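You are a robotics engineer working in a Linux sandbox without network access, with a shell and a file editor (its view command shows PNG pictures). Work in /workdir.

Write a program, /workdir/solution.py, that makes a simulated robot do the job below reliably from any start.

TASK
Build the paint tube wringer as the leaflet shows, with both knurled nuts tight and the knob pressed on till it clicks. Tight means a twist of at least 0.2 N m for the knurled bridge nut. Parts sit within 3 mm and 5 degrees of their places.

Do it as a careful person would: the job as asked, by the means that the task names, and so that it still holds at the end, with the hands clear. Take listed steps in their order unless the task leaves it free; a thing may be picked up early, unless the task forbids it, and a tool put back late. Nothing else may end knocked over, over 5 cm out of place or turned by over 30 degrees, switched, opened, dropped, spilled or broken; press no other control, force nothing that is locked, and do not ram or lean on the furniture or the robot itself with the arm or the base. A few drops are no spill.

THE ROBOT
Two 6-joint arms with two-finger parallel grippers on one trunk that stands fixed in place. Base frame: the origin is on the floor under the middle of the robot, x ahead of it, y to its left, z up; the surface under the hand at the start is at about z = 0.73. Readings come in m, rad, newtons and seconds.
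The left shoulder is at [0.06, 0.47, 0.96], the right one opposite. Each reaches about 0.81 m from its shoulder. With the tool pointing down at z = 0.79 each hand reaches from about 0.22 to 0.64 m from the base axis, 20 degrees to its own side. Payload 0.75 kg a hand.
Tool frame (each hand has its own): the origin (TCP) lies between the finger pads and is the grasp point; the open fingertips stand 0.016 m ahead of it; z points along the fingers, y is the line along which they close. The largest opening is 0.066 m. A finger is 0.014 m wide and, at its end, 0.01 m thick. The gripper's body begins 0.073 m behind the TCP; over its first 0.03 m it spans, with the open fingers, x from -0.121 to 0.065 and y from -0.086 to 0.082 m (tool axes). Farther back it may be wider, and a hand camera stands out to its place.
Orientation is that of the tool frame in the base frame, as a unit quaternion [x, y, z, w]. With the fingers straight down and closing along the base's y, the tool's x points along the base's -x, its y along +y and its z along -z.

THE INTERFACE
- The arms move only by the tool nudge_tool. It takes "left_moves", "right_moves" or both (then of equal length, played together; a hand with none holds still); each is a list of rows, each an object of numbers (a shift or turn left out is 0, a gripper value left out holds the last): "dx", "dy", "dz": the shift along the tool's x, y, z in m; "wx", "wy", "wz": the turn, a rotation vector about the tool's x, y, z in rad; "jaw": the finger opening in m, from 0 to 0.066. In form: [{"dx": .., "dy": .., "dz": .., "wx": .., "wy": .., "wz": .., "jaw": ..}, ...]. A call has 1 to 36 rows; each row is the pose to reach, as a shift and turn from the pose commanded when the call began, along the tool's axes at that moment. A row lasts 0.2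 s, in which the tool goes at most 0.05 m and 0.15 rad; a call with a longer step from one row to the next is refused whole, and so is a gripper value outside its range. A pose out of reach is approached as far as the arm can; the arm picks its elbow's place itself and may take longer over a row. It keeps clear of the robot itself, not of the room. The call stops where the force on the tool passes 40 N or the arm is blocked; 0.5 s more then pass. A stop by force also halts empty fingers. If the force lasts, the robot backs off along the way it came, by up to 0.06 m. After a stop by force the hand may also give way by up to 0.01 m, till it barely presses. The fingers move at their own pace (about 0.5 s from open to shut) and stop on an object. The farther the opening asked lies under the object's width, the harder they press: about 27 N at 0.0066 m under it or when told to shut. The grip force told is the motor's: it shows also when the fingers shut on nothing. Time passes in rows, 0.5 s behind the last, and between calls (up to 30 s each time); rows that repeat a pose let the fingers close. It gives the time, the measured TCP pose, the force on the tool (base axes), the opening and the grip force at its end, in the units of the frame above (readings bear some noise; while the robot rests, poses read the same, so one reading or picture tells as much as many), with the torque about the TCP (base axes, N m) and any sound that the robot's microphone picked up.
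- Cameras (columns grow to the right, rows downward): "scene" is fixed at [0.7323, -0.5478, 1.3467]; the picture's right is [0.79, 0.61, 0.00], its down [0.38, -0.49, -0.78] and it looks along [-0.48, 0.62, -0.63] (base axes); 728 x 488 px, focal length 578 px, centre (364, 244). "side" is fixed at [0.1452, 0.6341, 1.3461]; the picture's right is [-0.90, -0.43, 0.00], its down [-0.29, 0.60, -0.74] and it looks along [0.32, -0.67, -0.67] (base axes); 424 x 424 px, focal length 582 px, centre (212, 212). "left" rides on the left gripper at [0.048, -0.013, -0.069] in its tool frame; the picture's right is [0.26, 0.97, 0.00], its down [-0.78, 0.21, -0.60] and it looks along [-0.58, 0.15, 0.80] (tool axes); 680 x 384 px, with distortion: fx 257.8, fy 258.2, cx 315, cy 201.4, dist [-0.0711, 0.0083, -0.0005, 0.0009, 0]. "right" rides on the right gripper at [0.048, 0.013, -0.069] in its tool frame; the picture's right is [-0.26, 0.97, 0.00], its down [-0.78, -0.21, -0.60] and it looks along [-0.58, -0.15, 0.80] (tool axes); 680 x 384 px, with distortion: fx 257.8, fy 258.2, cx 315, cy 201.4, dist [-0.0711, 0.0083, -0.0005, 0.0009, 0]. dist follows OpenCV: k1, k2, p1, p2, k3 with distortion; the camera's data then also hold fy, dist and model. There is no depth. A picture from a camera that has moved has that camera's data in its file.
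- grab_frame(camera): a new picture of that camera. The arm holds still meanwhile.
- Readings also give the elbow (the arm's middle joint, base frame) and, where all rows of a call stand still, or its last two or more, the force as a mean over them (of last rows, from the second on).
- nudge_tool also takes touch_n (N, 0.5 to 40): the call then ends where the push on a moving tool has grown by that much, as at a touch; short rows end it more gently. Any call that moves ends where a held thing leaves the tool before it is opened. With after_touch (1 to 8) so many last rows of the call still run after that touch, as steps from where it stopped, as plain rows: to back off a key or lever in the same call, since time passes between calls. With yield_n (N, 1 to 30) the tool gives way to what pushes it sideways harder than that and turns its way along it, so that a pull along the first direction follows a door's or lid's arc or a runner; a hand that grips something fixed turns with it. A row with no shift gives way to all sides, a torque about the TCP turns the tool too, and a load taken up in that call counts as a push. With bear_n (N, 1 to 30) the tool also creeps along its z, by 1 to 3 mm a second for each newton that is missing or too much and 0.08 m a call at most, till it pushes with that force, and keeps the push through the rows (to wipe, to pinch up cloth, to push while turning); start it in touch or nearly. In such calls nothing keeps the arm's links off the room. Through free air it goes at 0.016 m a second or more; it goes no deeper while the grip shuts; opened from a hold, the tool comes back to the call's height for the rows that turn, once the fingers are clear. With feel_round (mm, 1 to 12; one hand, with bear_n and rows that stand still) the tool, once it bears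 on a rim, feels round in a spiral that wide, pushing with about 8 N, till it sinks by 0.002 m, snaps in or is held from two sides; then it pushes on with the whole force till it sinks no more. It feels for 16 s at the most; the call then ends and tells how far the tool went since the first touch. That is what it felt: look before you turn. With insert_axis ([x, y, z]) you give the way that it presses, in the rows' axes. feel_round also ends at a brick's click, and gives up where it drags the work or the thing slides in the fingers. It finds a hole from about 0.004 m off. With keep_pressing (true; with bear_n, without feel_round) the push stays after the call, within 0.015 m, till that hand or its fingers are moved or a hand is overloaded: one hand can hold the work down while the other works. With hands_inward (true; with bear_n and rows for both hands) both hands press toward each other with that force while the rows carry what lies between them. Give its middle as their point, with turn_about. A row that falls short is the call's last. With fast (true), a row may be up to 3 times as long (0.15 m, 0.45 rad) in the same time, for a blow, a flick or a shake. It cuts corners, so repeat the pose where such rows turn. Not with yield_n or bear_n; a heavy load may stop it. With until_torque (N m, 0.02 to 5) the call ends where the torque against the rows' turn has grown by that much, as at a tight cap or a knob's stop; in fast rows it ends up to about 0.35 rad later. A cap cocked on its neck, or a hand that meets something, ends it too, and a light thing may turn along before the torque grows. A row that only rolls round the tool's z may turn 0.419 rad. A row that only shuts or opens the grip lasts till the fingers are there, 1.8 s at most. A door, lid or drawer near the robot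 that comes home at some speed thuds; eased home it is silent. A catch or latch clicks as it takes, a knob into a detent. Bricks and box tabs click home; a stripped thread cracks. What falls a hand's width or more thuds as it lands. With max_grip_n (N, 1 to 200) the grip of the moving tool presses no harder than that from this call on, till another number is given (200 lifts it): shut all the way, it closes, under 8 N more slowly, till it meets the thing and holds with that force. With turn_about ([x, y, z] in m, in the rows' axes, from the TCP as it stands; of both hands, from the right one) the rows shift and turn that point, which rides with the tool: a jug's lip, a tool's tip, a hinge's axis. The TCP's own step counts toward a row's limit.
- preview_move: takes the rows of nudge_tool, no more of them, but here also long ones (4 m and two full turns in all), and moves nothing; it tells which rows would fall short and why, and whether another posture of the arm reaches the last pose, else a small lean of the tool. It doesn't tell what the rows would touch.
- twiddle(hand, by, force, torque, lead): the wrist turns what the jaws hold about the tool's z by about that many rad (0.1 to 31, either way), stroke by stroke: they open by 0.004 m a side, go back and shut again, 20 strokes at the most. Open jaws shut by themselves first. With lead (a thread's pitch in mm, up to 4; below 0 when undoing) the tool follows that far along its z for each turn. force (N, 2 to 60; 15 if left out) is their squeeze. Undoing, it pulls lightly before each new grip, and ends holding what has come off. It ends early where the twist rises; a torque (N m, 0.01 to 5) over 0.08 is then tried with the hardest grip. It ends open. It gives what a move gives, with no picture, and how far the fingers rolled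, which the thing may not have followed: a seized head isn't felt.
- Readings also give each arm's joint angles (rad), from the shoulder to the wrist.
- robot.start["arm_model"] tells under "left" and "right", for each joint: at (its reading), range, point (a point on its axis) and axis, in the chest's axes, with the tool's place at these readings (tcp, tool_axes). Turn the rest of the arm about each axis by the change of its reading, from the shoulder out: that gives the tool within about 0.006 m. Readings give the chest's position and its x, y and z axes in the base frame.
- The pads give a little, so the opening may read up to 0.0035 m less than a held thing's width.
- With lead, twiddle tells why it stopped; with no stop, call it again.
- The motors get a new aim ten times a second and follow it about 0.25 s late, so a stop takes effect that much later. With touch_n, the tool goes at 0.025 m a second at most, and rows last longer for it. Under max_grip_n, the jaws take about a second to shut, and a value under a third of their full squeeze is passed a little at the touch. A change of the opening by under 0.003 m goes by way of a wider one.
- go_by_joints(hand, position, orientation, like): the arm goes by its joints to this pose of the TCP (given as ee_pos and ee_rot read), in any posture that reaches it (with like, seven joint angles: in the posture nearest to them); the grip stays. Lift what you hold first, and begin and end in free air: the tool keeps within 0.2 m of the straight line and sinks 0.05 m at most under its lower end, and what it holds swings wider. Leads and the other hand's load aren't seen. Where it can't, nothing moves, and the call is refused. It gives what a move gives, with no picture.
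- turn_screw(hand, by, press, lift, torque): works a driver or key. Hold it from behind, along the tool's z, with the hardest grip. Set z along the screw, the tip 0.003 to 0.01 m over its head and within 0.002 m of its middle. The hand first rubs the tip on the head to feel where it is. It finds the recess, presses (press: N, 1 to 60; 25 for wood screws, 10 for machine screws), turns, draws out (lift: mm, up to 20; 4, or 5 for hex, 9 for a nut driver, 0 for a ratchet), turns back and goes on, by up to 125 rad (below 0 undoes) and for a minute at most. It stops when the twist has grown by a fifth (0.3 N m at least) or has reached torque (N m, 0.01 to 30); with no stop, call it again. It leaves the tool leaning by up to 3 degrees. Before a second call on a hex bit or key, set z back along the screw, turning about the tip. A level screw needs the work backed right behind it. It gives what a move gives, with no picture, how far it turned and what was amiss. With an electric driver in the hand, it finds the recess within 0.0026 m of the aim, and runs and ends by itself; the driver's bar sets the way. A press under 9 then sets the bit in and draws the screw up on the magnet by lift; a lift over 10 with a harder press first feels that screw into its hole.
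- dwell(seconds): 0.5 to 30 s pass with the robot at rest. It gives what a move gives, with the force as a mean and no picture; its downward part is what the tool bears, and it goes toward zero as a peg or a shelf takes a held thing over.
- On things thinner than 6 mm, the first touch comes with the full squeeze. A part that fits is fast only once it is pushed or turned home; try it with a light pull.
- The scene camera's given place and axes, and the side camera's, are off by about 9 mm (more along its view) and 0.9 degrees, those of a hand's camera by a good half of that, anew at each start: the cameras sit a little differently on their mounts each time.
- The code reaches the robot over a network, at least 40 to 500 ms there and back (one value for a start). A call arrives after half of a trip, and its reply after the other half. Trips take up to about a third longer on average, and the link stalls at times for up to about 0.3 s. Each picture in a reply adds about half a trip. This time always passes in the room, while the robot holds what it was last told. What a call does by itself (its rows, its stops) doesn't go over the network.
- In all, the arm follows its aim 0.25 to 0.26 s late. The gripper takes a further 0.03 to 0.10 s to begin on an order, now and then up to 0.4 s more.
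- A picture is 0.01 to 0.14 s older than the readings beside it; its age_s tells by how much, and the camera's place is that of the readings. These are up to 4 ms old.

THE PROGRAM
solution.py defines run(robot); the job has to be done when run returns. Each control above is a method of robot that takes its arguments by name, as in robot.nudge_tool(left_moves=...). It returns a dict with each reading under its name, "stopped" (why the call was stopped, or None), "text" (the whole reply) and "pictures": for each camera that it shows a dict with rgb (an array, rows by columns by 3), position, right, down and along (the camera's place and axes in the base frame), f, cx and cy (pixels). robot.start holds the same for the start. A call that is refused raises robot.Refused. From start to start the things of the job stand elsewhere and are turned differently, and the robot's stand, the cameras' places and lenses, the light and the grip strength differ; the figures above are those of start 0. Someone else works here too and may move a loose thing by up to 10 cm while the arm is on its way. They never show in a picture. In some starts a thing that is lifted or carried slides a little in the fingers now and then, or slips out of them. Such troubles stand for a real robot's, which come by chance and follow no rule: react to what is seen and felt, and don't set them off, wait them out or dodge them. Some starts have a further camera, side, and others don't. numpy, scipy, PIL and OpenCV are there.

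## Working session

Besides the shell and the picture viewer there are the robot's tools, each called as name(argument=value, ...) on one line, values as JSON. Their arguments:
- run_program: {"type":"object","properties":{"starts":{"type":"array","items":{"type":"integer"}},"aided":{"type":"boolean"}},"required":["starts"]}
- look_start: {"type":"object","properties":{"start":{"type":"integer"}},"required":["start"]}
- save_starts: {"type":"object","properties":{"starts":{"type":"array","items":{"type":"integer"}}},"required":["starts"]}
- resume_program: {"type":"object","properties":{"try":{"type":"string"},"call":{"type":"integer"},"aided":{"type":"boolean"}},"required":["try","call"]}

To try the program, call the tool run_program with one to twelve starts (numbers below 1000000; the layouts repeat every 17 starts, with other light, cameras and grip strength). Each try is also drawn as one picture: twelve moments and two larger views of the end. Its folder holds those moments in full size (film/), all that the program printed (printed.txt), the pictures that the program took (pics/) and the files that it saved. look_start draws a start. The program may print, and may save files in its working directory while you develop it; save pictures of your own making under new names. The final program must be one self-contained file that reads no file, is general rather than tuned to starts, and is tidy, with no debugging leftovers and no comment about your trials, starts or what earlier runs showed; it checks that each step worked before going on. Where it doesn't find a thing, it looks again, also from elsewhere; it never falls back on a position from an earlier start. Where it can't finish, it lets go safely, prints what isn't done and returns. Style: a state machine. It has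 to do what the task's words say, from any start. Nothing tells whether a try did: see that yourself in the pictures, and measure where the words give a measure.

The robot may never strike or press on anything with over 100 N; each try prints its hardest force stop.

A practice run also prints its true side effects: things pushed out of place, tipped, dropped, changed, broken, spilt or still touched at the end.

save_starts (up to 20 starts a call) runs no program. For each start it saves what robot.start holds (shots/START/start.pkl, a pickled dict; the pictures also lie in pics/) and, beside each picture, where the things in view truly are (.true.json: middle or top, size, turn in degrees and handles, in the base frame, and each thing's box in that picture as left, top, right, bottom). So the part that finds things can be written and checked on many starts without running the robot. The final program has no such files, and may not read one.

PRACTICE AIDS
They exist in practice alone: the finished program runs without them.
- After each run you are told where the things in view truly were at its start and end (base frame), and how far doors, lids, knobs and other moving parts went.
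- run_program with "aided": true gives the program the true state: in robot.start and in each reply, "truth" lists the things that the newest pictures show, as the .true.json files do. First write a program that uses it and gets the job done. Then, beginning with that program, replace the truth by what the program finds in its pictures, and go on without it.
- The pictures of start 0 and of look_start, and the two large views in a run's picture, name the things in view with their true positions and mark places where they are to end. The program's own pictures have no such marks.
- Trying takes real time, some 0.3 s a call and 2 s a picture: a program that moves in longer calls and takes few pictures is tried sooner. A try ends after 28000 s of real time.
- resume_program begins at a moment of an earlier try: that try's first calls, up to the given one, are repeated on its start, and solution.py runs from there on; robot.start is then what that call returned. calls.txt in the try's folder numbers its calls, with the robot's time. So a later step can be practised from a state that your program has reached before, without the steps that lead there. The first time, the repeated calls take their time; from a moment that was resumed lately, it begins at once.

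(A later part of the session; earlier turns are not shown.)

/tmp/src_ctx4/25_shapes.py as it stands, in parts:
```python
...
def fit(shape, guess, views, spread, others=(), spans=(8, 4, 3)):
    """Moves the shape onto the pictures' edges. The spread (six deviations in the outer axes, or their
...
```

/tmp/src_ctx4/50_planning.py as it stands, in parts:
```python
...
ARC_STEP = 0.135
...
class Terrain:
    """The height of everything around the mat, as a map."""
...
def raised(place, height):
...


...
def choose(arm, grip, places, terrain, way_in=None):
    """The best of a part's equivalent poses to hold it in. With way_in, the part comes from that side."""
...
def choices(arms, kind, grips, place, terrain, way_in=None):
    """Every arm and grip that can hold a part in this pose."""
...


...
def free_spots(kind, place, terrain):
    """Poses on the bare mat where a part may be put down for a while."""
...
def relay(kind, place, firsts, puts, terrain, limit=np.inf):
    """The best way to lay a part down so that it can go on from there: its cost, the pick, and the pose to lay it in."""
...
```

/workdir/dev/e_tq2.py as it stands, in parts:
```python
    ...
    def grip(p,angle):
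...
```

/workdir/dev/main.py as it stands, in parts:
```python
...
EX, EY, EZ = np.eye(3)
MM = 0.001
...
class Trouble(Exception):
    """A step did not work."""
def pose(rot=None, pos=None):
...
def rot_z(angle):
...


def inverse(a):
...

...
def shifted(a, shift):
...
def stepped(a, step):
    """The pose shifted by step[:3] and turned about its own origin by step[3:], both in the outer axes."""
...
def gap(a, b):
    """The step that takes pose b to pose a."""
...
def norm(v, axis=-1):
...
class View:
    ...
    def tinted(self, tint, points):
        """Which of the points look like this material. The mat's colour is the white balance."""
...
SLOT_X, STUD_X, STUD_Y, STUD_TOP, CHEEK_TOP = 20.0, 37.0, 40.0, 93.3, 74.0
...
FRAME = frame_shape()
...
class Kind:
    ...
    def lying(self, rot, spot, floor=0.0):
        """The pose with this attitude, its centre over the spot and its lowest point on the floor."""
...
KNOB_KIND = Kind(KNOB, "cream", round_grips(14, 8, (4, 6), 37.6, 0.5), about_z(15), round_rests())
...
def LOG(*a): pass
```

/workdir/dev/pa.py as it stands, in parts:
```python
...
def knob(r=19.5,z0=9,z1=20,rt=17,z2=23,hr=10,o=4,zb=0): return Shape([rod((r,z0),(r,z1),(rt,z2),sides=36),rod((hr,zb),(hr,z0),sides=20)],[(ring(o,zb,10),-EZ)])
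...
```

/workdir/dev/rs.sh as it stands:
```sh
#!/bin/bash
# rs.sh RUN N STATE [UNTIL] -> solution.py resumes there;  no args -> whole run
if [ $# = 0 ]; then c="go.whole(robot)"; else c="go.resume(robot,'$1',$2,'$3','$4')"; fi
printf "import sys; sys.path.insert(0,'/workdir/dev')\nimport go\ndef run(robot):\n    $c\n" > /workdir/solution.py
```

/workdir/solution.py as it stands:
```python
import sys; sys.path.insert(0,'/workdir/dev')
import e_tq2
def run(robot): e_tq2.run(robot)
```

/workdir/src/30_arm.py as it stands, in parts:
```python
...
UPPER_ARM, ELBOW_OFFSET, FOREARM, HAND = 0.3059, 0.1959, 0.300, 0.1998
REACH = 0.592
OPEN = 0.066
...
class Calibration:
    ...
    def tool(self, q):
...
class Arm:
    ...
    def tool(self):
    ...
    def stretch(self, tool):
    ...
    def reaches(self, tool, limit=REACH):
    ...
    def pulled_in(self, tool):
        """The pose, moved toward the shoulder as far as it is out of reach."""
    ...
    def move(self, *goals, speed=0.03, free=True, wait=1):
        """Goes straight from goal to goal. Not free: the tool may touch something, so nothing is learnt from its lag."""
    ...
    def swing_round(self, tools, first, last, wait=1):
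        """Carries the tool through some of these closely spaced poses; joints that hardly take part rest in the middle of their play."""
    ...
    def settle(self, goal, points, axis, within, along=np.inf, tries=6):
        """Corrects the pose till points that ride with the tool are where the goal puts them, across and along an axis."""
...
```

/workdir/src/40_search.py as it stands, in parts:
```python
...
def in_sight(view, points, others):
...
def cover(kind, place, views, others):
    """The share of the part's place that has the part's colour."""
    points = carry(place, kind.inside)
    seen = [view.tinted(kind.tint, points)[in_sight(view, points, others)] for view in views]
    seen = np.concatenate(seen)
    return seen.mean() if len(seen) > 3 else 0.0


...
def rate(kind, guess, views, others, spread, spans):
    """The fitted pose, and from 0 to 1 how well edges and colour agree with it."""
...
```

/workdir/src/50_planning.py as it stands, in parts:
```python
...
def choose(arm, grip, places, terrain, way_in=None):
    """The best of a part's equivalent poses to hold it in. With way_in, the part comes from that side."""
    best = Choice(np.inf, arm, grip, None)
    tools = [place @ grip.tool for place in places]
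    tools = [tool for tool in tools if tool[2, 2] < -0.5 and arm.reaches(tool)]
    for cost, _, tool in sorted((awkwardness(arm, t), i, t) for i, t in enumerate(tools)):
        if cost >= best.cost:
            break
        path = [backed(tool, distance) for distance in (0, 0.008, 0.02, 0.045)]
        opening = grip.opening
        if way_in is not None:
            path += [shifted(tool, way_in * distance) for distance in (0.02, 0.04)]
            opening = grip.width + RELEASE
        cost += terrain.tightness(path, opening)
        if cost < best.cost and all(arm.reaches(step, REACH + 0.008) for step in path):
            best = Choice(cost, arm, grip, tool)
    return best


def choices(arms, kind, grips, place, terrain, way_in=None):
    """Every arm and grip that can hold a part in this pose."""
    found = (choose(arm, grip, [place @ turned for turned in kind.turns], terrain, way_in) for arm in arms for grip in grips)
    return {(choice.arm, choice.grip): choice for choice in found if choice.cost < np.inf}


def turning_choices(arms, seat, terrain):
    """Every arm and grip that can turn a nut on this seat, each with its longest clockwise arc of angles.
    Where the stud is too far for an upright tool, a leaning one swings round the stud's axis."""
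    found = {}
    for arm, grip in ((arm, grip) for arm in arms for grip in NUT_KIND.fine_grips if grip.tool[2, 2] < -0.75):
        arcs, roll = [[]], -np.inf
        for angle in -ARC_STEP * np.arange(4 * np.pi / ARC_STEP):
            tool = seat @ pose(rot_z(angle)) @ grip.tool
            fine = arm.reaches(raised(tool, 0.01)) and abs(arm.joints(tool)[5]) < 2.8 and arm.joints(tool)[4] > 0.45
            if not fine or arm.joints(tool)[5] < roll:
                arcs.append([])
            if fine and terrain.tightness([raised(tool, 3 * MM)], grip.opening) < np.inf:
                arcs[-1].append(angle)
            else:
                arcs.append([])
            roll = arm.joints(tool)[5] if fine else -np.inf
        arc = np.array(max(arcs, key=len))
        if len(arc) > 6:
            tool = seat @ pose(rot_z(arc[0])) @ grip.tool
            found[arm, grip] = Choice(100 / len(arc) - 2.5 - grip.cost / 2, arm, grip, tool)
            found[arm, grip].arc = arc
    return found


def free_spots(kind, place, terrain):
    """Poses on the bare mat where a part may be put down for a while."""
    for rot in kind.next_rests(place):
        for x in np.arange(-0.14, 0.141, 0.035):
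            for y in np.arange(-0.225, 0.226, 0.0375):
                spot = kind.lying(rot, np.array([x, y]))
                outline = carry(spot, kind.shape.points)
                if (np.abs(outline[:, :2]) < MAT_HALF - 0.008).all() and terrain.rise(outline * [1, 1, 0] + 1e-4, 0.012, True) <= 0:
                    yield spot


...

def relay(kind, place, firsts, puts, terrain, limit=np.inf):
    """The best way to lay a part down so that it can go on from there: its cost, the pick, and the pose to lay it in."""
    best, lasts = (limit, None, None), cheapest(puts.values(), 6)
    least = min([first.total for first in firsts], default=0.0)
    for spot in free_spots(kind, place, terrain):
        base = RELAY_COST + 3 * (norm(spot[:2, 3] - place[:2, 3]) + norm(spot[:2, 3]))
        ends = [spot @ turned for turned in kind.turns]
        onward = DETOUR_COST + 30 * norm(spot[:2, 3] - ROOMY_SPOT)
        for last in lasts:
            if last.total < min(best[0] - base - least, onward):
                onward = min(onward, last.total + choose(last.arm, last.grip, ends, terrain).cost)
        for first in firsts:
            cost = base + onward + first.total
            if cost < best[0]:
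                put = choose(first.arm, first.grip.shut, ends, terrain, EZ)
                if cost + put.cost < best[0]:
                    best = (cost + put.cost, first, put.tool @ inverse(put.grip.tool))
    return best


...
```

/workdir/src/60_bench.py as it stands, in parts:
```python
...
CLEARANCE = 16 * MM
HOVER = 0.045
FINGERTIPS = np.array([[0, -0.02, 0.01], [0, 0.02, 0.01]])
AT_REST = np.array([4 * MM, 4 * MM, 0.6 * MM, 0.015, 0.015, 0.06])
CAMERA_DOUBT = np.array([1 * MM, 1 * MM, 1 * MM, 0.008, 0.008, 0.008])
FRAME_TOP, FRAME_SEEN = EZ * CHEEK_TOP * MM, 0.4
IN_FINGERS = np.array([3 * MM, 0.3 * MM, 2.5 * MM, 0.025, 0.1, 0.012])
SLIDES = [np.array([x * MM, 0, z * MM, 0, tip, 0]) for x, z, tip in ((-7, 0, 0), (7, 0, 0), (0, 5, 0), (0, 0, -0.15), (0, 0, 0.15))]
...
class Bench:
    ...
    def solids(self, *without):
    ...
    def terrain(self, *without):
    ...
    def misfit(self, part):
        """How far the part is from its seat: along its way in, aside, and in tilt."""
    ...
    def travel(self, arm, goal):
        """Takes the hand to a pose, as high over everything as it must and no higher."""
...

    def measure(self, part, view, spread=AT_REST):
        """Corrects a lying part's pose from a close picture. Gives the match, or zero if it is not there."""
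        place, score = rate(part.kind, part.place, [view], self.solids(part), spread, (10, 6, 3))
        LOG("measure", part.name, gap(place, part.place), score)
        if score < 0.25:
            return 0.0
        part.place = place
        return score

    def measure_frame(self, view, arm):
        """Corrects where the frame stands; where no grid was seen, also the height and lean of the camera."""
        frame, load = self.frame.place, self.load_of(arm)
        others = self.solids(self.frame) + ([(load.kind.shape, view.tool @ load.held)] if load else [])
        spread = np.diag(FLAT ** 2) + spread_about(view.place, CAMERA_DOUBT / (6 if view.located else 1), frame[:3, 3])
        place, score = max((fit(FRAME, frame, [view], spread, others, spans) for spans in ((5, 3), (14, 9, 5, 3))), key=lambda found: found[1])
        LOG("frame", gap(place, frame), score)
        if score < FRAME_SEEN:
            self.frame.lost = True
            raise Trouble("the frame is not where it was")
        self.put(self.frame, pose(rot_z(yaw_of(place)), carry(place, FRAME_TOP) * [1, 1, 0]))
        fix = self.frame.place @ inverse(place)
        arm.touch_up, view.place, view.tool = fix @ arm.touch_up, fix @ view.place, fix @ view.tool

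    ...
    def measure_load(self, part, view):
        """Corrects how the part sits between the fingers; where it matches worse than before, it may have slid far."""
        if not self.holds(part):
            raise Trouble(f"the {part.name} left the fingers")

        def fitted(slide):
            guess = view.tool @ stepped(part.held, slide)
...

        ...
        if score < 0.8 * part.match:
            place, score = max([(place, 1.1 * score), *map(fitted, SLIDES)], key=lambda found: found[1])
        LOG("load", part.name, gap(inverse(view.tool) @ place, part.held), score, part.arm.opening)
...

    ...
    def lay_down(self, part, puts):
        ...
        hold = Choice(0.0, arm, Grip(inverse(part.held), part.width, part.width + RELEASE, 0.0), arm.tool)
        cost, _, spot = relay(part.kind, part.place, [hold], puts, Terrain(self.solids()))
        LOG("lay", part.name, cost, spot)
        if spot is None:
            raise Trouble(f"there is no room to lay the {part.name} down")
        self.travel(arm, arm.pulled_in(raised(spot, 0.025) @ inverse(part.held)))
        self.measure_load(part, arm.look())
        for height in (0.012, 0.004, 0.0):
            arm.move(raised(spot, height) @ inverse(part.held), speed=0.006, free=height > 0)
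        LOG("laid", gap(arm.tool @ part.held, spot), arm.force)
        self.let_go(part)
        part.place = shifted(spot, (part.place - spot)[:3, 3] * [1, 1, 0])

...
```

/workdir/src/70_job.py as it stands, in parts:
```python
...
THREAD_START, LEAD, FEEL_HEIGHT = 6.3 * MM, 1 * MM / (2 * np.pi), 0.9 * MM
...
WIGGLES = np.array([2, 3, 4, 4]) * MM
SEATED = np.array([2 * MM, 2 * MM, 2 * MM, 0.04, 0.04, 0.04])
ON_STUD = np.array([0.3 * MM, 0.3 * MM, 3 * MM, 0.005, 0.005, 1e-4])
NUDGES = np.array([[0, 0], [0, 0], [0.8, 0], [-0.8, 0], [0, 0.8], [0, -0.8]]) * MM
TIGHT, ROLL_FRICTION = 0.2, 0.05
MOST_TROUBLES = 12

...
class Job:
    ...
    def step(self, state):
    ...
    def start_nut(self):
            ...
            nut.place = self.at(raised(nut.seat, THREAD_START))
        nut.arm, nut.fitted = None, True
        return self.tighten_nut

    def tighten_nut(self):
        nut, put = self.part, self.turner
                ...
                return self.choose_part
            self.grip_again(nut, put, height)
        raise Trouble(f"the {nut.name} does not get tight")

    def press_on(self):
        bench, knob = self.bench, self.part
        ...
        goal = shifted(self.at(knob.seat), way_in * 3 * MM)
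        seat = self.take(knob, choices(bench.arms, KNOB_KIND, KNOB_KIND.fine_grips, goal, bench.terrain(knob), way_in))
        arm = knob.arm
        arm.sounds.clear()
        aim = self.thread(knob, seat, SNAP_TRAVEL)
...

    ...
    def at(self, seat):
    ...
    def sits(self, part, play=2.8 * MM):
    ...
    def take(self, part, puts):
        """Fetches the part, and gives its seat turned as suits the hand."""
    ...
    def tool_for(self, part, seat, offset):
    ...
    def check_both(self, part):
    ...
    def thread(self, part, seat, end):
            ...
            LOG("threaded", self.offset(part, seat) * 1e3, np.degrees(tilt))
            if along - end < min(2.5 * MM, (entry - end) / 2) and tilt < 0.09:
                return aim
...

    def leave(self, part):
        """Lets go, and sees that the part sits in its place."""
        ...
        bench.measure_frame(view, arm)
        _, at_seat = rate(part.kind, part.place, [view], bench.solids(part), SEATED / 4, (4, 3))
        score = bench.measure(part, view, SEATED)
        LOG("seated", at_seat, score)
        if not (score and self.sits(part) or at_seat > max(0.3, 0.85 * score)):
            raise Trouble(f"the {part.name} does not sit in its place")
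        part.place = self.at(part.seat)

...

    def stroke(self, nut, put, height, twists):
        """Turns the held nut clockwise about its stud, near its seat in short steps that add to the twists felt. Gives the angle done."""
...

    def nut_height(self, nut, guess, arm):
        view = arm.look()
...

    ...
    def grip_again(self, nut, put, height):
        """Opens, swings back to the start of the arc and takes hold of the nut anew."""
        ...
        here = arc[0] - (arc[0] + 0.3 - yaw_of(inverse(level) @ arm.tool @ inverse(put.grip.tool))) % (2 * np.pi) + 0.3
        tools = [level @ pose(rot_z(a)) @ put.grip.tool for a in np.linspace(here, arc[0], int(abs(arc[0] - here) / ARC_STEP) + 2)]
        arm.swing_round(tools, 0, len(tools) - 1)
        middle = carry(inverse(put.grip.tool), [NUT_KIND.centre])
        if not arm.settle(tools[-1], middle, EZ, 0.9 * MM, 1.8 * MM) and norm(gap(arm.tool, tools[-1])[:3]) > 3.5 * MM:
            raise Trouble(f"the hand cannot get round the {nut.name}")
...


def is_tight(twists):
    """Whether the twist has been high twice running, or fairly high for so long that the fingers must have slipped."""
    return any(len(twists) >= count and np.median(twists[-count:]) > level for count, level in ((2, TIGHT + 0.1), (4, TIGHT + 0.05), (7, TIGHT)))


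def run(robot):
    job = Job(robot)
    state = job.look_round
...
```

```bash
cd /workdir; sed -n '/^294 ==/,/^320 /p' runs/035_start16/log.txt | cut -c1-120 | head; grep -E "^(36[4-9]) " runs/035_start16/replies.txt | sed 's/left_joint.*//; s/right_joint.*//' | cut -c1-420
```

```text
294 == state 294 tighten_nut left nut t=635.0
297 frame [0.1 0.7 0.0|0.0 0.0 -0.1] 0.623
297 measure left nut [0.0 -0.1 0.7|0.0 0.0 0.0] 0.681
301   settle [-1.4 0.231 -1.4] 1.41
302   settle [-0.355 -0.472 -1.27] 0.591
307 frame [-0.0 -0.1 -0.0|0.0 0.0 -0.0] 0.605
307 measure left nut [0.0 -0.1 0.1|0.0 0.0 -0.0] 0.72
311   settle [-1.93 -0.0921 -1.42] 1.93
312   settle [-0.893 -0.397 -1.4] 0.977
313   settle [2.49 0.587 -1.84] 2.56
364 nudge_tool {'left_moves': 2} clock: 842.3 | left_ee_pos: [0.4763, 0.1771, 0.8403] | left_contact_force: [2.4, -2.4, -0.5] | left_ft_torque: [0.04, -0.06, -0.03] | left_gripper_width: 0.0398 | left_gripper_force: 0.0 | 
365 nudge_tool {'left_moves': 3} clock: 844.1 | left_ee_pos: [0.4752, 0.1769, 0.8404] | left_contact_force: [4.4, -1.3, 0.0] | left_mean force: [4.31, -1.9, -0.31] | left_ft_torque: [0.1, 0.06, -0.06] | left_gripper_width: 0.0264 | left_gripper_force: 32.9 | 
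366 nudge_tool {'left_moves': 2} clock: 845.5 | left_ee_pos: [0.4752, 0.1769, 0.8404] | left_contact_force: [0.3, -0.1, 0.6] | left_ft_torque: [0.01, 0.03, 0.0] | left_gripper_width: 0.0264 | left_gripper_force: 32.6 | 
367 nudge_tool {'left_moves': 36} clock: 849.1 | left_ee_pos: [0.4933, 0.1861, 0.8396] | left_contact_force: [3.8, -2.4, 0.2] | left_ft_torque: [0.03, 0.0, -0.03] | left_gripper_width: 0.0 | left_gripper_force: 25.9 | 
368 nudge_tool {'left_moves': 2} clock: 850.5 | left_ee_pos: [0.4944, 0.1855, 0.8452] | left_contact_force: [2.3, -1.5, -1.7] | left_ft_torque: [-0.01, -0.04, -0.01] | left_gripper_width: 0.0 | left_gripper_force: 26.0 | 
369 nudge_tool {'left_moves': 3} clock: 852.2 | left_ee_pos: [0.4948, 0.184, 0.8466] | left_contact_force: [1.4, -0.3, -2.0] | left_mean force: [1.88, -1.48, -1.09] | left_ft_torque: [0.02, -0.05, 0.01] | left_gripper_width: 0.008 | left_gripper_force: 0.0 | 
```

```bash
cd /workdir
python3 - <<'X'
import re
def sub(path,a,b,count=1):
    s=open(path).read(); assert a in s,(path,a); open(path,'w').write(s.replace(a,b,count))
p='src/40_search.py'
sub(p,'''    seen = [view.tinted(kind.tint, points)[in_sight(view, points, others)] for view in views]
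    seen = np.concatenate(seen)
    return seen.mean() if len(seen) > 3 else 0.0''','''    seen = [hit for view in views for hit in view.tinted(kind.tint, points)[in_sight(view, points, others)]]
    return np.mean(seen) if len(seen) > 3 else 0.0''')
p='src/50_planning.py'
sub(p,'''def free_spots(kind, place, terrain):
    """Poses on the bare mat where a part may be put down for a while."""''','''def free_spots(kind, place, terrain, height):
    """Poses at a height over the bare mat where a part may be put down for a while."""''')
sub(p,"spot = kind.lying(rot, np.array([x, y]))","spot = kind.lying(rot, np.array([x, y]), height)")
sub(p,"def relay(kind, place, firsts, puts, terrain, limit=np.inf):","def relay(kind, place, firsts, puts, terrain, limit=np.inf, height=0.0):")
sub(p,"for spot in free_spots(kind, place, terrain):","for spot in free_spots(kind, place, terrain, height):")
sub(p,'''        arc = np.array(max(arcs, key=len))
        if len(arc) > 6:''','''        arc = list(max(arcs, key=len))
        while arc and arm.stretch(seat @ pose(rot_z(arc[0])) @ grip.tool) > EASY_REACH:
            arc.pop(0)
        if len(arc) > 6:''')
sub(p,"found[arm, grip].arc = arc","found[arm, grip].arc = np.array(arc)")
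p='src/30_arm.py'
sub(p,"REACH = 0.592","REACH, EASY_REACH = 0.592, 0.58")
p='src/60_bench.py'
sub(p,'''        cost, _, spot = relay(part.kind, part.place, [hold], puts, Terrain(self.solids()))
        LOG("lay", part.name, cost, spot)
        if spot is None:
            raise Trouble(f"there is no room to lay the {part.name} down")
''','''        for height in RELEASE_HEIGHTS:
            cost, _, spot = relay(part.kind, part.place, [hold], puts, Terrain(self.solids()), height=height)
            LOG("lay", part.name, cost, spot)
            if spot is not None:
                break
        else:
            raise Trouble(f"there is no room to lay the {part.name} down")
''')
sub(p,'''        for height in (0.012, 0.004, 0.0):
            arm.move(raised(spot, height) @ inverse(part.held), speed=0.006, free=height > 0)
''','''        for above in (0.012, 0.004, 0.0):
            arm.move(raised(spot, above) @ inverse(part.held), speed=0.006, free=above > 0)
''')
sub(p,"part.place = shifted(spot, (part.place - spot)[:3, 3] * [1, 1, 0])","part.place = shifted(spot, (part.place - spot)[:3, 3] * [1, 1, 0] - height * EZ)")
sub(p,"HOVER = 0.045\n","HOVER = 0.045\nRELEASE_HEIGHTS = np.array([0, 3, 6, 10]) * MM\n")
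sub(p,'''        place, score = max((fit(FRAME, frame, [view], spread, others, spans) for spans in ((5, 3), (14, 9, 5, 3))), key=lambda found: found[1])
''','''        place, score = best_of(fit(FRAME, frame, [view], spread, others, spans) for spans in ((5, 3), (14, 9, 5, 3)))
        if score < FRAME_SURE:
            place, score = best_of([(place, score), *(fit(FRAME, stepped(frame, jog), [view], spread, others, (9, 5, 3)) for jog in JOGS)])
''')
sub(p,"FRAME_TOP, FRAME_SEEN = EZ * CHEEK_TOP * MM, 0.4\n","FRAME_TOP, FRAME_SEEN, FRAME_SURE = EZ * CHEEK_TOP * MM, 0.4, 0.52\nJOGS = np.concatenate([np.diag([3 * MM, 3 * MM, 0, 0, 0, 0.04])[[0, 1, 5]] * sign for sign in (-1, 1)])\n")
sub(p,"place, score = max([(place, 1.1 * score), *map(fitted, SLIDES)], key=lambda found: found[1])","place, score = best_of([(place, 1.1 * score), *map(fitted, SLIDES)])")
p='src/25_shapes.py'
s=open(p).read().rstrip('\n')+'''


def best_of(fits):
    return max(fits, key=lambda found: found[1])


'''
open(p,'w').write(s)
p='src/70_job.py'
s=open(p).read()
a=s.index("    def tighten_nut(self):"); b=s.index("    def press_on(self):")
s=s[:a]+'''    def run_nut_down(self):
        """Long strokes, till the fingers slip round the seated nut. Least is the lowest that it may be by now."""
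        nut, put = self.part, self.turner
        height = least = self.bench.misfit(nut)[0]
        unseen = 0.0
        LOG("arc", len(put.arc), np.degrees(np.arccos(-put.grip.tool[2, 2])))
        for _ in range(int(MOST_TURNS * 2 * np.pi / np.ptp(put.arc)) + 2):
            turned, slipped, _ = self.stroke(nut, put, put.arc[0] - put.arc, least)
            height, least, unseen = height - LEAD * turned, least - LEAD * turned, unseen + turned
            if unseen > 6 or slipped or least < FEEL_HEIGHT:
                height, unseen = self.nut_height(nut, max(height, 0.0), put.arm), 0.0
                least = min(least, height)
            if slipped and height < SEAT_PLAY:
                return self.tighten_nut
            self.grip_again(nut, put, height, put.arc[0])
        raise Trouble(f"the {nut.name} does not run down its stud")

    def tighten_nut(self):
        """Short, slow strokes with the hardest grip; longer ones would squeeze the fingers off the nut."""
        nut, put, twists = self.part, self.turner, []
        for _ in range(MOST_FIRM_STROKES):
            self.grip_again(nut, put, 0.0, put.arc.mean() + FIRM_STROKE.mean())
            _, slipped, twist = self.stroke(nut, put, FIRM_STROKE, 0.0, through=True)
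            twists += [twist] * slipped
            if self.nut_height(nut, 0.0, put.arm) < SEAT_PLAY and is_tight(twists):
                nut.arm, nut.width, nut.held = put.arm, put.grip.width, inverse(put.arm.tool) @ self.at(nut.seat)
                self.leave(nut)
                nut.done = True
                return self.choose_part
        raise Trouble(f"the {nut.name} does not get tight")

'''+s[b:]
s=s.replace('''        nut.arm, nut.fitted = None, True
        return self.tighten_nut''','''        nut.arm, nut.fitted = None, True
        return self.run_nut_down''')
a=s.index("    def stroke(self"); b=s.index("    def nut_height(")
s=s[:a]+'''    def stroke(self, nut, put, angles, height, through=False):
        """Turns the held nut clockwise about its stud, near its seat step by step. Fingers that slip ride up on the knurl,
        which ends the stroke unless it is to go through. Gives the angle done, whether they slipped, and the most twist felt."""
        arm, axis = put.arm, self.at(nut.seat)
        start = inverse(axis) @ arm.tool
        tools = [axis @ pose(rot_z(-angle), -EZ * min(LEAD * angle, max(height, 0))) @ start for angle in angles]
        done, narrowest, slipped, twist, astray = 0, arm.opening, False, 0.0, False
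        while done < len(angles) - 1 and not astray and (through or not slipped):
            goal = max(done + 1, int((height - LEAD * angles > FEEL_HEIGHT).sum()) - 1)
            arm.swing_round(tools, done, goal, wait=2)
            done, narrowest, twist = goal, min(narrowest, arm.opening), max(twist, arm.torque[2])
            astray = norm(gap(arm.tool, tools[done])[:2]) > ASTRAY
            slipped = bool(slipped or arm.opening > narrowest + KNURL or arm.torque[2] > TIGHT + ROLL_FRICTION)
            LOG("stroke", angles[done], (height - LEAD * angles[done]) * 1e3, gap(arm.tool, tools[done]), arm.opening * 1e3, arm.torque[2], slipped)
        return angles[done], slipped, twist

'''+s[b:]
s=s.replace("        self.grip_again(nut, put, height)\n\n    def grip_again(self, nut, put, height):\n        \"\"\"Opens, swings back to the start of the arc and takes hold of the nut anew.\"\"\"",
 "        self.grip_again(nut, put, height, put.arc[0])\n\n    def grip_again(self, nut, put, height, angle):\n        \"\"\"Opens, swings to this angle of the arc and takes hold of the nut anew.\"\"\"")
s=s.replace("np.linspace(here, arc[0], int(abs(arc[0] - here) / ARC_STEP) + 2)","np.linspace(here, angle, int(abs(angle - here) / ARC_STEP) + 2)")
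s=s.replace("if not arm.settle(tools[-1], middle, EZ, 0.9 * MM, 1.8 * MM) and norm(gap(arm.tool, tools[-1])[:3]) > 3.5 * MM:",
 "if not any(arm.settle(tools[-1], middle, EZ, within, 2 * within, 3) for within in REGRIP_PLAY):")
a=s.index("def is_tight("); b=s.index("def run(robot)")
s=s[:a]+'''def is_tight(twists):
    """From the most twist felt in each stroke that slipped. It is read at rest, when some of it has eased, so a clear one
    counts soon and a bare one only after more strokes."""
    return any(len(twists) >= count and max(twists) > level for count, level in ((2, TIGHT + 2 * ROLL_FRICTION), (4, TIGHT + ROLL_FRICTION), (7, TIGHT)))


'''+s[b:]
s=s.replace('''        _, at_seat = rate(part.kind, part.place, [view], bench.solids(part), SEATED / 4, (4, 3))
        score = bench.measure(part, view, SEATED)
        LOG("seated", at_seat, score)
        if not (score and self.sits(part) or at_seat > max(0.3, 0.85 * score)):
''','''        if not bench.measure(part, view, SEATED, (5, 3)) or not self.sits(part):
''')
s=s.replace("SEATED = np.array([2 * MM, 2 * MM, 2 * MM, 0.04, 0.04, 0.04])","SEATED = np.array([0.8 * MM, 1.5 * MM, 0.6 * MM, 0.01, 0.01, 0.01])")
s=s.replace("TIGHT, ROLL_FRICTION = 0.2, 0.05\n","""TIGHT, ROLL_FRICTION = 0.2, 0.06
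KNURL, ASTRAY, SEAT_PLAY = 0.4 * MM, 2.2 * MM, 1.5 * MM
REGRIP_PLAY = np.array([0.9, 1.2, 1.6]) * MM
FIRM_STROKE = np.arange(11) * 0.06
MOST_TURNS, MOST_FIRM_STROKES = 14, 12
""")
s=s.replace("and tilt < 0.09:","and tilt < 0.13:")
s=s.replace('''        seat = self.take(knob, choices(bench.arms, KNOB_KIND, KNOB_KIND.fine_grips, goal, bench.terrain(knob), way_in))
        arm = knob.arm
''','''        puts = choices(bench.arms, KNOB_KIND, KNOB_KIND.fine_grips, goal, bench.terrain(knob), way_in, facing=-way_in)
        seat = self.take(knob, puts)
        arm = knob.arm
        bench.travel(arm, arm.pulled_in(self.tool_for(knob, seat, knob.way_in * 0.04 + EZ * 0.08)))
        self.check_both(knob)
''')
open(p,'w').write(s)
p='src/60_bench.py'
sub(p,"def measure(self, part, view, spread=AT_REST):","def measure(self, part, view, spread=AT_REST, spans=(10, 6, 3)):")
sub(p,"self.solids(part), spread, (10, 6, 3))","self.solids(part), spread, spans)")
p='src/50_planning.py'
sub(p,'''def choices(arms, kind, grips, place, terrain, way_in=None):
    """Every arm and grip that can hold a part in this pose."""
    found = (choose(arm, grip, [place @ turned for turned in kind.turns], terrain, way_in) for arm in arms for grip in grips)
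''','''def choices(arms, kind, grips, place, terrain, way_in=None):
    """Every arm and grip that can hold a part in this pose."""
    found = (choose(arm, grip, [place @ turned for turned in kind.turns], terrain, way_in) for arm in arms for grip in grips)
''')
sub(p,'''    """The best of a part's equivalent poses to hold it in. With way_in, the part comes from that side."""''','''    """The best of a part's equivalent poses to hold it in. With way_in, the part comes from that side and the camera looks ahead."""''')
sub(p,'''    tools = [tool for tool in tools if tool[2, 2] < -0.5 and arm.reaches(tool)]
''','''    tools = [tool for tool in tools if tool[2, 2] < -0.5 and arm.reaches(tool)
             and (way_in is None or (tool @ arm.model.mount)[:3, 2] @ way_in < 0)]
''')
sub('src/70_job.py',", way_in, facing=-way_in)",", way_in)")
X
./build.sh; sed -n 1,60p dev/pl.py
```

```text
from data import *
import time
SEATS={'steel':pose(ALONG_SHAFT,[.02,0,.038]),'brass':pose(ALONG_SHAFT,[.02,0,.059]),'bridge':pose(None,[.027,0,.074]),'nutL':pose(None,[.037,.04,.0893]),'nutR':pose(None,[.037,-.04,.0893]),'knob':pose(ALONG_SHAFT,[.02,-.048,.038])}
def world(s):
    T=true_things(s); m=np.array([t for t in layouts.things(s%17) if 'mat' in t['name']][0]['centre']); m[2]=.738
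    L,R=H.load('/workdir/runs/019_start22/state_63.pkl')
    for a in (L,R): a.model.base_guess=pose(None,-m); a.model._set(np.zeros(18)); a.touch_up=np.eye(4)
    P={}
    for n,c,t in T:
        tilt=np.radians(t['tilt']); tr=turn([tilt,0,0])
        if n=='black bridge': r=rot_z(np.radians(t['yaw']+90))@rot_y(tilt); P['bridge']=(BRIDGE_KIND,pose(r,c-r@[0,0,.0005]))
        if n=='cream knob': P['knob']=(KNOB_KIND,KNOB_KIND.squared(pose(tr,c-tr@[0,0,.011]+[0,0,.001*(tilt>0)])))
        if 'nut' in n: P['nut1' if 'nut1' not in P else 'nut2']=(NUT_KIND,NUT_KIND.squared(pose(tr,c-tr@[0,0,.007])))
    P['steel']=(STEEL_KIND,pose(ALONG_SHAFT,[-.06,.175,.0145])); P['brass']=(BRASS_KIND,pose(ALONG_SHAFT,[.04,.175,.0145]))
    return L,R,P,[(ROBOT_SLAB,pose(None,-m)),(FIXTURES,np.eye(4))],m
def simulate(L,R,P,fixed,F=np.eye(4)):
    o=''; ks=sorted(['nut1','nut2'],key=lambda k:-P[k][1][1,3]); cost=[0]
    main.LOG=lambda *a: cost.__setitem__(0,a[1])
    lean=lambda t:np.degrees(angle_between(t[:3,2],-EZ))
    for name,seat in (('steel','steel'),('brass','brass'),('bridge','bridge'),(ks[0],'nutL'),(ks[1],'nutR'),('knob','knob')):
        kind,place=P[name]; T=Terrain(fixed+[(FRAME,F)]+[(k.shape,p) for n,(k,p) in P.items() if n!=name])
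        S={'steel':STEEL_SEAT,'brass':BRASS_SEAT,'bridge':BRIDGE_SEAT,'nutL':NUT_SEATS[0],'nutR':NUT_SEATS[1],'knob':shifted(KNOB_SEAT,[0,-.003,0])}[seat]
        puts=turning_choices([L,R],S,T) if kind is NUT_KIND else choices([L,R],kind,kind.fine_grips,S,T,-EY if name=='knob' else EZ)
        o+=f' |{seat[:4]}'
        for k in range(4):
            pk,put=plan([L,R],kind,place,puts,T)
            if pk is None: o+=' NONE'; break
            o+=f' {cost[0]:.1f}'*(k==0)+f' {pk.arm.side[0]}{lean(pk.tool):.0f}'+'r'*pk.grip.rough
            if put is not None: o+=f'>{lean(put.tool):.0f}'+(f'a{len(put.arc)}' if kind is NUT_KIND else ''); break
            c,_,place=relay(kind,place,[Choice(0,pk.arm,pk.grip,pk.tool)],puts,T)
            o+=f'({place[0,3]*1e3:.0f},{place[1,3]*1e3:.0f})'
        P[name]=(kind,F@S)
    return o
if __name__=='__main__':
  import main
  for s in eval(sys.argv[1]) if len(sys.argv)>1 else range(17):
    L,R,P,fixed,m=world(s); t0=time.time()
    print(f'{s:2d}',simulate(L,R,P,fixed),f'{time.time()-t0:.0f}s',flush=True)
```

```bash
cd /workdir/dev; python3 - <<'X'
s=open('pl.py').read()
s=s.replace("S={'steel':STEEL_SEAT,'brass':BRASS_SEAT,'bridge':BRIDGE_SEAT,'nutL':NUT_SEATS[0],'nutR':NUT_SEATS[1],'knob':shifted(KNOB_SEAT,[0,-.003,0])}[seat]",
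"K=[p.seat for p in kit()]; S={'steel':K[0],'brass':K[1],'bridge':K[2],'nutL':K[3],'nutR':K[4],'knob':shifted(K[5],[0,-.003,0])}[seat]")
open('pl.py','w').write(s)
X
(python3 pl.py "range(0,17,2)" > /tmp/pa.txt 2>&1 &  python3 pl.py "range(1,17,2)" > /tmp/pb.txt 2>&1; wait); sort -n /tmp/pa.txt /tmp/pb.txt
```

```text
 0  |stee 0.2 l0>0 |bras 0.2 l0>0 |brid 1.3 r26>22 |nutL 0.0 l5>5a41 |nutR 2.8 r15>15a20 |knob 1.2 r35>55 9s
 1  |stee 0.7 l0>10 |bras 0.8 l10>10 |brid 2.2 r34>30 |nutL 1.5 l5>5a25 |nutR 4.7 r30>30a17 |knob 4.6 l20(-105,38) r35>55 10s
 2  |stee 0.6 l0>10 |bras 1.0 l10>10 |brid 4.9 r8(-104,-37) l22>15 |nutL 2.1 l10>10a22 |nutR 4.7 l35>35a16 |knob 7.4 r45r(-0,-112) r35>55 7s
 3  |stee 0.3 l10>0 |bras 0.1 l0>0 |brid 7.1 l34(106,150) l18>8 |nutL 0.6 l20>20a41 |nutR 1.7 r20>20a27 |knob 1.2 r35>55 12s
 4  |stee 0.1 l0>0 |bras 0.1 l0>0 |brid 10.7 l22r(104,74) l18>8 |nutL 0.5 l15>15a41 |nutR 2.9 l30>30a24 |knob 1.2 r35>55 11s
 5  |stee 0.3 l10>0 |bras 0.1 l0>0 |brid 1.7 l5>0 |nutL -0.1 l5>5a42 |nutR 0.6 l25>25a41 |knob 1.2 r4>55 9s
 6  |stee 0.7 l0>10 |bras 0.8 l10>10 |brid 1.8 r31>30 |nutL 1.5 l5>5a25 |nutR 4.1 r30>30a17 |knob 1.2 r35>55 8s
 7  |stee 3.0 l0(-105,75) r0>10 |bras 3.2 l0(-105,75) r10>10 |brid 1.5 r9>8 |nutL 12.1 r17r(105,-112) r25>25a19 |nutR 0.0 r44>0a42 |knob 1.1 r35>55 11s
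 8  |stee 0.3 l10>0 |bras 0.1 l0>0 |brid 4.4 r37>37 |nutL 0.1 l15>15a43 |nutR 0.3 l10>10a41 |knob 1.2 r35>55 8s
 9  |stee 0.1 l0>0 |bras 0.1 l0>0 |brid 6.3 r34(-105,-111) l16>0 |nutL 1.4 l20>20a35 |nutR 2.6 l30>30a24 |knob 3.4 r40>56 7s
10  |stee 0.1 l0>0 |bras 0.1 l0>0 |brid 6.2 l34(-34,-150) l16>0 |nutL 8.2 l16r(-105,0) l5>5a42 |nutR 3.3 r5(-140,-188) l0>0a41 |knob 3.4 r40>56 13s
11  |stee 4.0 l20>36 |bras 5.8 l20>28 |brid 2.7 r34>30 |nutL 5.7 l35>35a14 |nutR 5.2 r35>35a18 |knob 1.9 r35>55 5s
12  |stee 0.2 l0>0 |bras 0.2 l0>0 |brid 10.6 r34r(-104,38) l18>8 |nutL -0.0 l0>0a42 |nutR 3.6 l30>30a19 |knob 1.1 r35>55 6s
13  |stee 0.1 l0>0 |bras 0.1 l0>0 |brid 6.8 r21r(-70,-114) l16>0 |nutL 4.5 l25>25a39 |nutR 2.9 r0(-105,-112) l0>0a41 |knob 1.1 r35>55 15s
14  |stee 0.7 l0>10 |bras 0.8 l10>10 |brid 2.1 r33>30 |nutL 2.1 l15>15a23 |nutR 12.0 l36r(-105,38) r30>30a17 |knob 1.1 r35>55 9s
15  |stee 2.1 l0>30 |bras 2.3 l10>14 |brid 3.0 r22>22 |nutL 5.7 r35>35a14 |nutR 2.2 r15>15a22 |knob 1.2 r4>55 4s
16  |stee 0.1 l0>0 |bras 0.1 l0>0 |brid 4.7 r15(-34,-150) l18>8 |nutL 0.8 l5>5a42 |nutR -0.1 l0>0a41 |knob 3.9 l0(-105,0) r35>55 8s
```

```bash
cd /workdir; dev/rs.sh; cat solution.py
```

```text
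import sys; sys.path.insert(0,'/workdir/dev')
import go
def run(robot):
    go.whole(robot)
```

run_program(starts=[34,35,39,41,44,45])

```text
start 34: the program ran to its end; ended at 4154 s after 1688 calls; force stops 0; side effects: none; picture: runs/039_start34/film.png
truly, at the start (base frame, m): steel drive roller middle [0.33, 0.193, 0.753], turned 0.0 degrees; brass roller middle [0.43, 0.205, 0.753], turned 0.0 degrees; black bridge middle [0.416, -0.229, 0.742], turned 139.0 degrees; knurled bridge nut middle [0.492, 0.107, 0.745], turned -39.0 degrees; knurled bridge nut middle [0.276, -0.217, 0.745], turned -24.0 degrees; cream knob middle [0.283, 0.055, 0.749], turned -49.0 degrees; wringer frame middle [0.392, 0.03, 0.784], turned -90.0 degrees; wringer work mat middle [0.39, 0.03, 0.743], turned -90.0 degrees; wringer leaflet middle [0.701, -0.055, 0.863], turned -95.0 degrees
truly, at the end (base frame, m): steel drive roller middle [0.413, 0.017, 0.776], turned 2.0 degrees; brass roller middle [0.412, 0.03, 0.797], turned -179.0 degrees; black bridge middle [0.42, 0.03, 0.812], turned -88.0 degrees; knurled bridge nut middle [0.428, 0.07, 0.828], turned -47.0 degrees; knurled bridge nut middle [0.43, -0.01, 0.828], turned -65.0 degrees; cream knob middle [0.283, 0.055, 0.749], turned -49.0 degrees
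Trouble: could not get hold of the knob
Trouble: could not get hold of the knob
Trouble: could not get hold of the knob
Trouble: could not get hold of the knob
Trouble: could not get hold of the knob
Trouble: could not get hold of the knob
Trouble: could not get hold of the knob
Trouble: could not get hold of the knob
Trouble: could not get hold of the knob
Trouble: could not get hold of the knob
Trouble: could not get hold of the knob
Trouble: could not get hold of the knob
Not done: knob
calls 1688 t 4153.9 real 2280 cpu 242

start 35: the program ran to its end; ended at 4492 s after 1817 calls; force stops 0; side effects: none; picture: runs/039_start35/film.png
truly, at the start (base frame, m): steel drive roller middle [0.379, 0.193, 0.753], turned 0.0 degrees; brass roller middle [0.479, 0.205, 0.753], turned 0.0 degrees; black bridge middle [0.439, -0.191, 0.745], turned 120.0 degrees; knurled bridge nut middle [0.325, -0.029, 0.745], turned 34.0 degrees; knurled bridge nut middle [0.561, -0.05, 0.745], turned -42.0 degrees; cream knob middle [0.543, 0.115, 0.749], turned 130.0 degrees; wringer frame middle [0.442, 0.03, 0.784], turned -90.0 degrees; wringer work mat middle [0.44, 0.03, 0.743], turned -90.0 degrees; wringer leaflet middle [0.73, 0.141, 0.863], turned -89.0 degrees
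truly, at the end (base frame, m): steel drive roller middle [0.464, 0.016, 0.776], turned 0.0 degrees; brass roller middle [0.464, 0.028, 0.797], turned 0.0 degrees; black bridge middle [0.471, 0.028, 0.812], turned -90.0 degrees; knurled bridge nut middle [0.481, 0.067, 0.828], turned 93.0 degrees; knurled bridge nut middle [0.481, -0.013, 0.828], turned -31.0 degrees; cream knob middle [0.465, -0.038, 0.776], turned 0.0 degrees
Trouble: could not get hold of the knob
Trouble: could not get hold of the knob
Trouble: could not get hold of the knob
Trouble: the knob does not sit in its place
Trouble: could not get hold of the knob
Trouble: could not get hold of the knob
Trouble: could not get hold of the knob
Trouble: could not get hold of the knob
Trouble: could not get hold of the knob
Trouble: could not get hold of the knob
Trouble: could not get hold of the knob
Trouble: could not get hold of the knob
Not done: knob
calls 1817 t 4492.1 real 2628 cpu 287

start 39: the program ran to its end; ended at 1525 s after 790 calls; force stops 0; side effects: none; picture: runs/039_start39/film.png
truly, at the start (base frame, m): steel drive roller middle [0.28, 0.293, 0.753], turned 0.0 degrees; brass roller middle [0.38, 0.305, 0.753], turned 0.0 degrees; black bridge middle [0.373, -0.01, 0.747], turned -79.0 degrees; knurled bridge nut middle [0.476, -0.028, 0.745], turned 47.0 degrees; knurled bridge nut middle [0.278, -0.016, 0.745], turned -6.0 degrees; cream knob middle [0.298, -0.143, 0.744], turned -23.0 degrees; wringer frame middle [0.343, 0.13, 0.784], turned -90.0 degrees; wringer work mat middle [0.34, 0.13, 0.743], turned -90.0 degrees; wringer leaflet middle [0.652, 0.098, 0.863], turned -96.0 degrees
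truly, at the end (base frame, m): steel drive roller middle [0.36, 0.118, 0.776], turned -1.0 degrees; brass roller middle [0.36, 0.129, 0.797], turned -1.0 degrees; black bridge middle [0.366, 0.129, 0.812], turned -91.0 degrees; knurled bridge nut middle [0.376, 0.089, 0.828], turned 179.0 degrees; knurled bridge nut middle [0.378, 0.169, 0.828], turned 125.0 degrees; cream knob middle [0.359, 0.064, 0.776], turned -1.0 degrees; wringer frame middle [0.342, 0.129, 0.784], turned -91.0 degrees; wringer work mat middle [0.34, 0.13, 0.743], turned -90.0 degrees
Trouble: stopped in row 21 (left hand): the held thing left the tool; the commanded pose is now the measured one
Trouble: no hand can take the bridge
The wringer is built.
calls 790 t 1524.6 real 1138 cpu 117

start 41: the program ran to its end; ended at 1442 s after 666 calls; force stops 0; side effects: none; picture: runs/039_start41/film.png
truly, at the start (base frame, m): steel drive roller middle [0.38, 0.093, 0.753], turned 0.0 degrees; brass roller middle [0.48, 0.105, 0.753], turned 0.0 degrees; black bridge middle [0.461, -0.232, 0.747], turned -80.0 degrees; knurled bridge nut middle [0.475, -0.337, 0.741], turned -36.0 degrees; knurled bridge nut middle [0.587, -0.089, 0.745], turned -122.0 degrees; cream knob middle [0.31, -0.27, 0.749], turned 89.0 degrees; wringer frame middle [0.443, -0.07, 0.784], turned -90.0 degrees; wringer work mat middle [0.44, -0.07, 0.743], turned -90.0 degrees; wringer leaflet middle [0.747, -0.117, 0.863], turned -92.0 degrees
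truly, at the end (base frame, m): steel drive roller middle [0.458, -0.082, 0.776], turned -1.0 degrees; brass roller middle [0.458, -0.07, 0.797], turned 179.0 degrees; black bridge middle [0.466, -0.07, 0.812], turned -91.0 degrees; knurled bridge nut middle [0.474, -0.111, 0.828], turned 23.0 degrees; knurled bridge nut middle [0.476, -0.031, 0.828], turned 18.0 degrees; cream knob middle [0.457, -0.135, 0.776], turned 179.0 degrees
The wringer is built.
calls 666 t 1441.5 real 1116 cpu 57

start 44: the program ran to its end; ended at 1825 s after 674 calls; force stops 0; side effects: none; picture: runs/039_start44/film.png
truly, at the start (base frame, m): steel drive roller middle [0.429, 0.343, 0.753], turned 0.0 degrees; brass roller middle [0.529, 0.355, 0.753], turned 0.0 degrees; black bridge middle [0.508, 0.064, 0.745], turned -180.0 degrees; knurled bridge nut middle [0.579, 0.142, 0.745], turned -96.0 degrees; knurled bridge nut middle [0.507, -0.114, 0.737], turned 44.0 degrees; cream knob middle [0.424, -0.121, 0.741], turned 114.0 degrees; wringer frame middle [0.492, 0.18, 0.784], turned -90.0 degrees; wringer work mat middle [0.49, 0.18, 0.743], turned -90.0 degrees
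truly, at the end (base frame, m): steel drive roller middle [0.512, 0.168, 0.776], turned 1.0 degrees; brass roller middle [0.512, 0.18, 0.797], turned 0.0 degrees; black bridge middle [0.509, 0.066, 0.745], turned 176.0 degrees; knurled bridge nut middle [0.581, 0.141, 0.745], turned -95.0 degrees; knurled bridge nut middle [0.507, -0.114, 0.737], turned 44.0 degrees; cream knob middle [0.424, -0.121, 0.741], turned 114.0 degrees; wringer frame middle [0.494, 0.179, 0.784], turned -90.0 degrees; wringer work mat middle [0.492, 0.179, 0.743], turned -90.0 degrees
Trouble: the fingers did not get round the bridge
Trouble: the fingers did not get round the bridge
Trouble: the fingers did not get round the bridge
Trouble: the fingers did not get round the bridge
Trouble: the fingers did not get round the bridge
Trouble: the fingers did not get round the bridge
Trouble: the fingers did not get round the bridge
Trouble: the fingers did not get round the bridge
Trouble: the fingers did not get round the bridge
Trouble: the fingers did not get round the bridge
Trouble: the fingers did not get round the bridge
Trouble: the fingers did not get round the bridge
Not done: bridge, left nut, right nut, knob
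calls 674 t 1824.8 real 1128 cpu 252

start 45: the program ran to its end; ended at 1840 s after 1067 calls; force stops 0; side effects: none; picture: runs/039_start45/film.png
truly, at the start (base frame, m): steel drive roller middle [0.429, 0.143, 0.753], turned 0.0 degrees; brass roller middle [0.529, 0.155, 0.753], turned 0.0 degrees; black bridge middle [0.509, -0.171, 0.746], turned 122.0 degrees; knurled bridge nut middle [0.599, -0.097, 0.745], turned 52.0 degrees; knurled bridge nut middle [0.347, -0.053, 0.745], turned 133.0 degrees; cream knob middle [0.597, -0.182, 0.749], turned -157.0 degrees; wringer frame middle [0.493, -0.02, 0.784], turned -90.0 degrees; wringer work mat middle [0.49, -0.02, 0.743], turned -90.0 degrees
truly, at the end (base frame, m): steel drive roller middle [0.507, -0.033, 0.776], turned -2.0 degrees; brass roller middle [0.507, -0.021, 0.797], turned -2.0 degrees; black bridge middle [0.514, -0.023, 0.812], turned -92.0 degrees; knurled bridge nut middle [0.523, -0.062, 0.828], turned 54.0 degrees; knurled bridge nut middle [0.526, 0.018, 0.828], turned 140.0 degrees; cream knob middle [0.505, -0.086, 0.776], turned 178.0 degrees
Trouble: stopped in row 4 (right hand): the held thing left the tool; the commanded pose is now the measured one
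Trouble: stopped in row 10 (right hand): the held thing left the tool; the commanded pose is now the measured one
The wringer is built.
calls 1067 t 1840.1 real 1431 cpu 64
```

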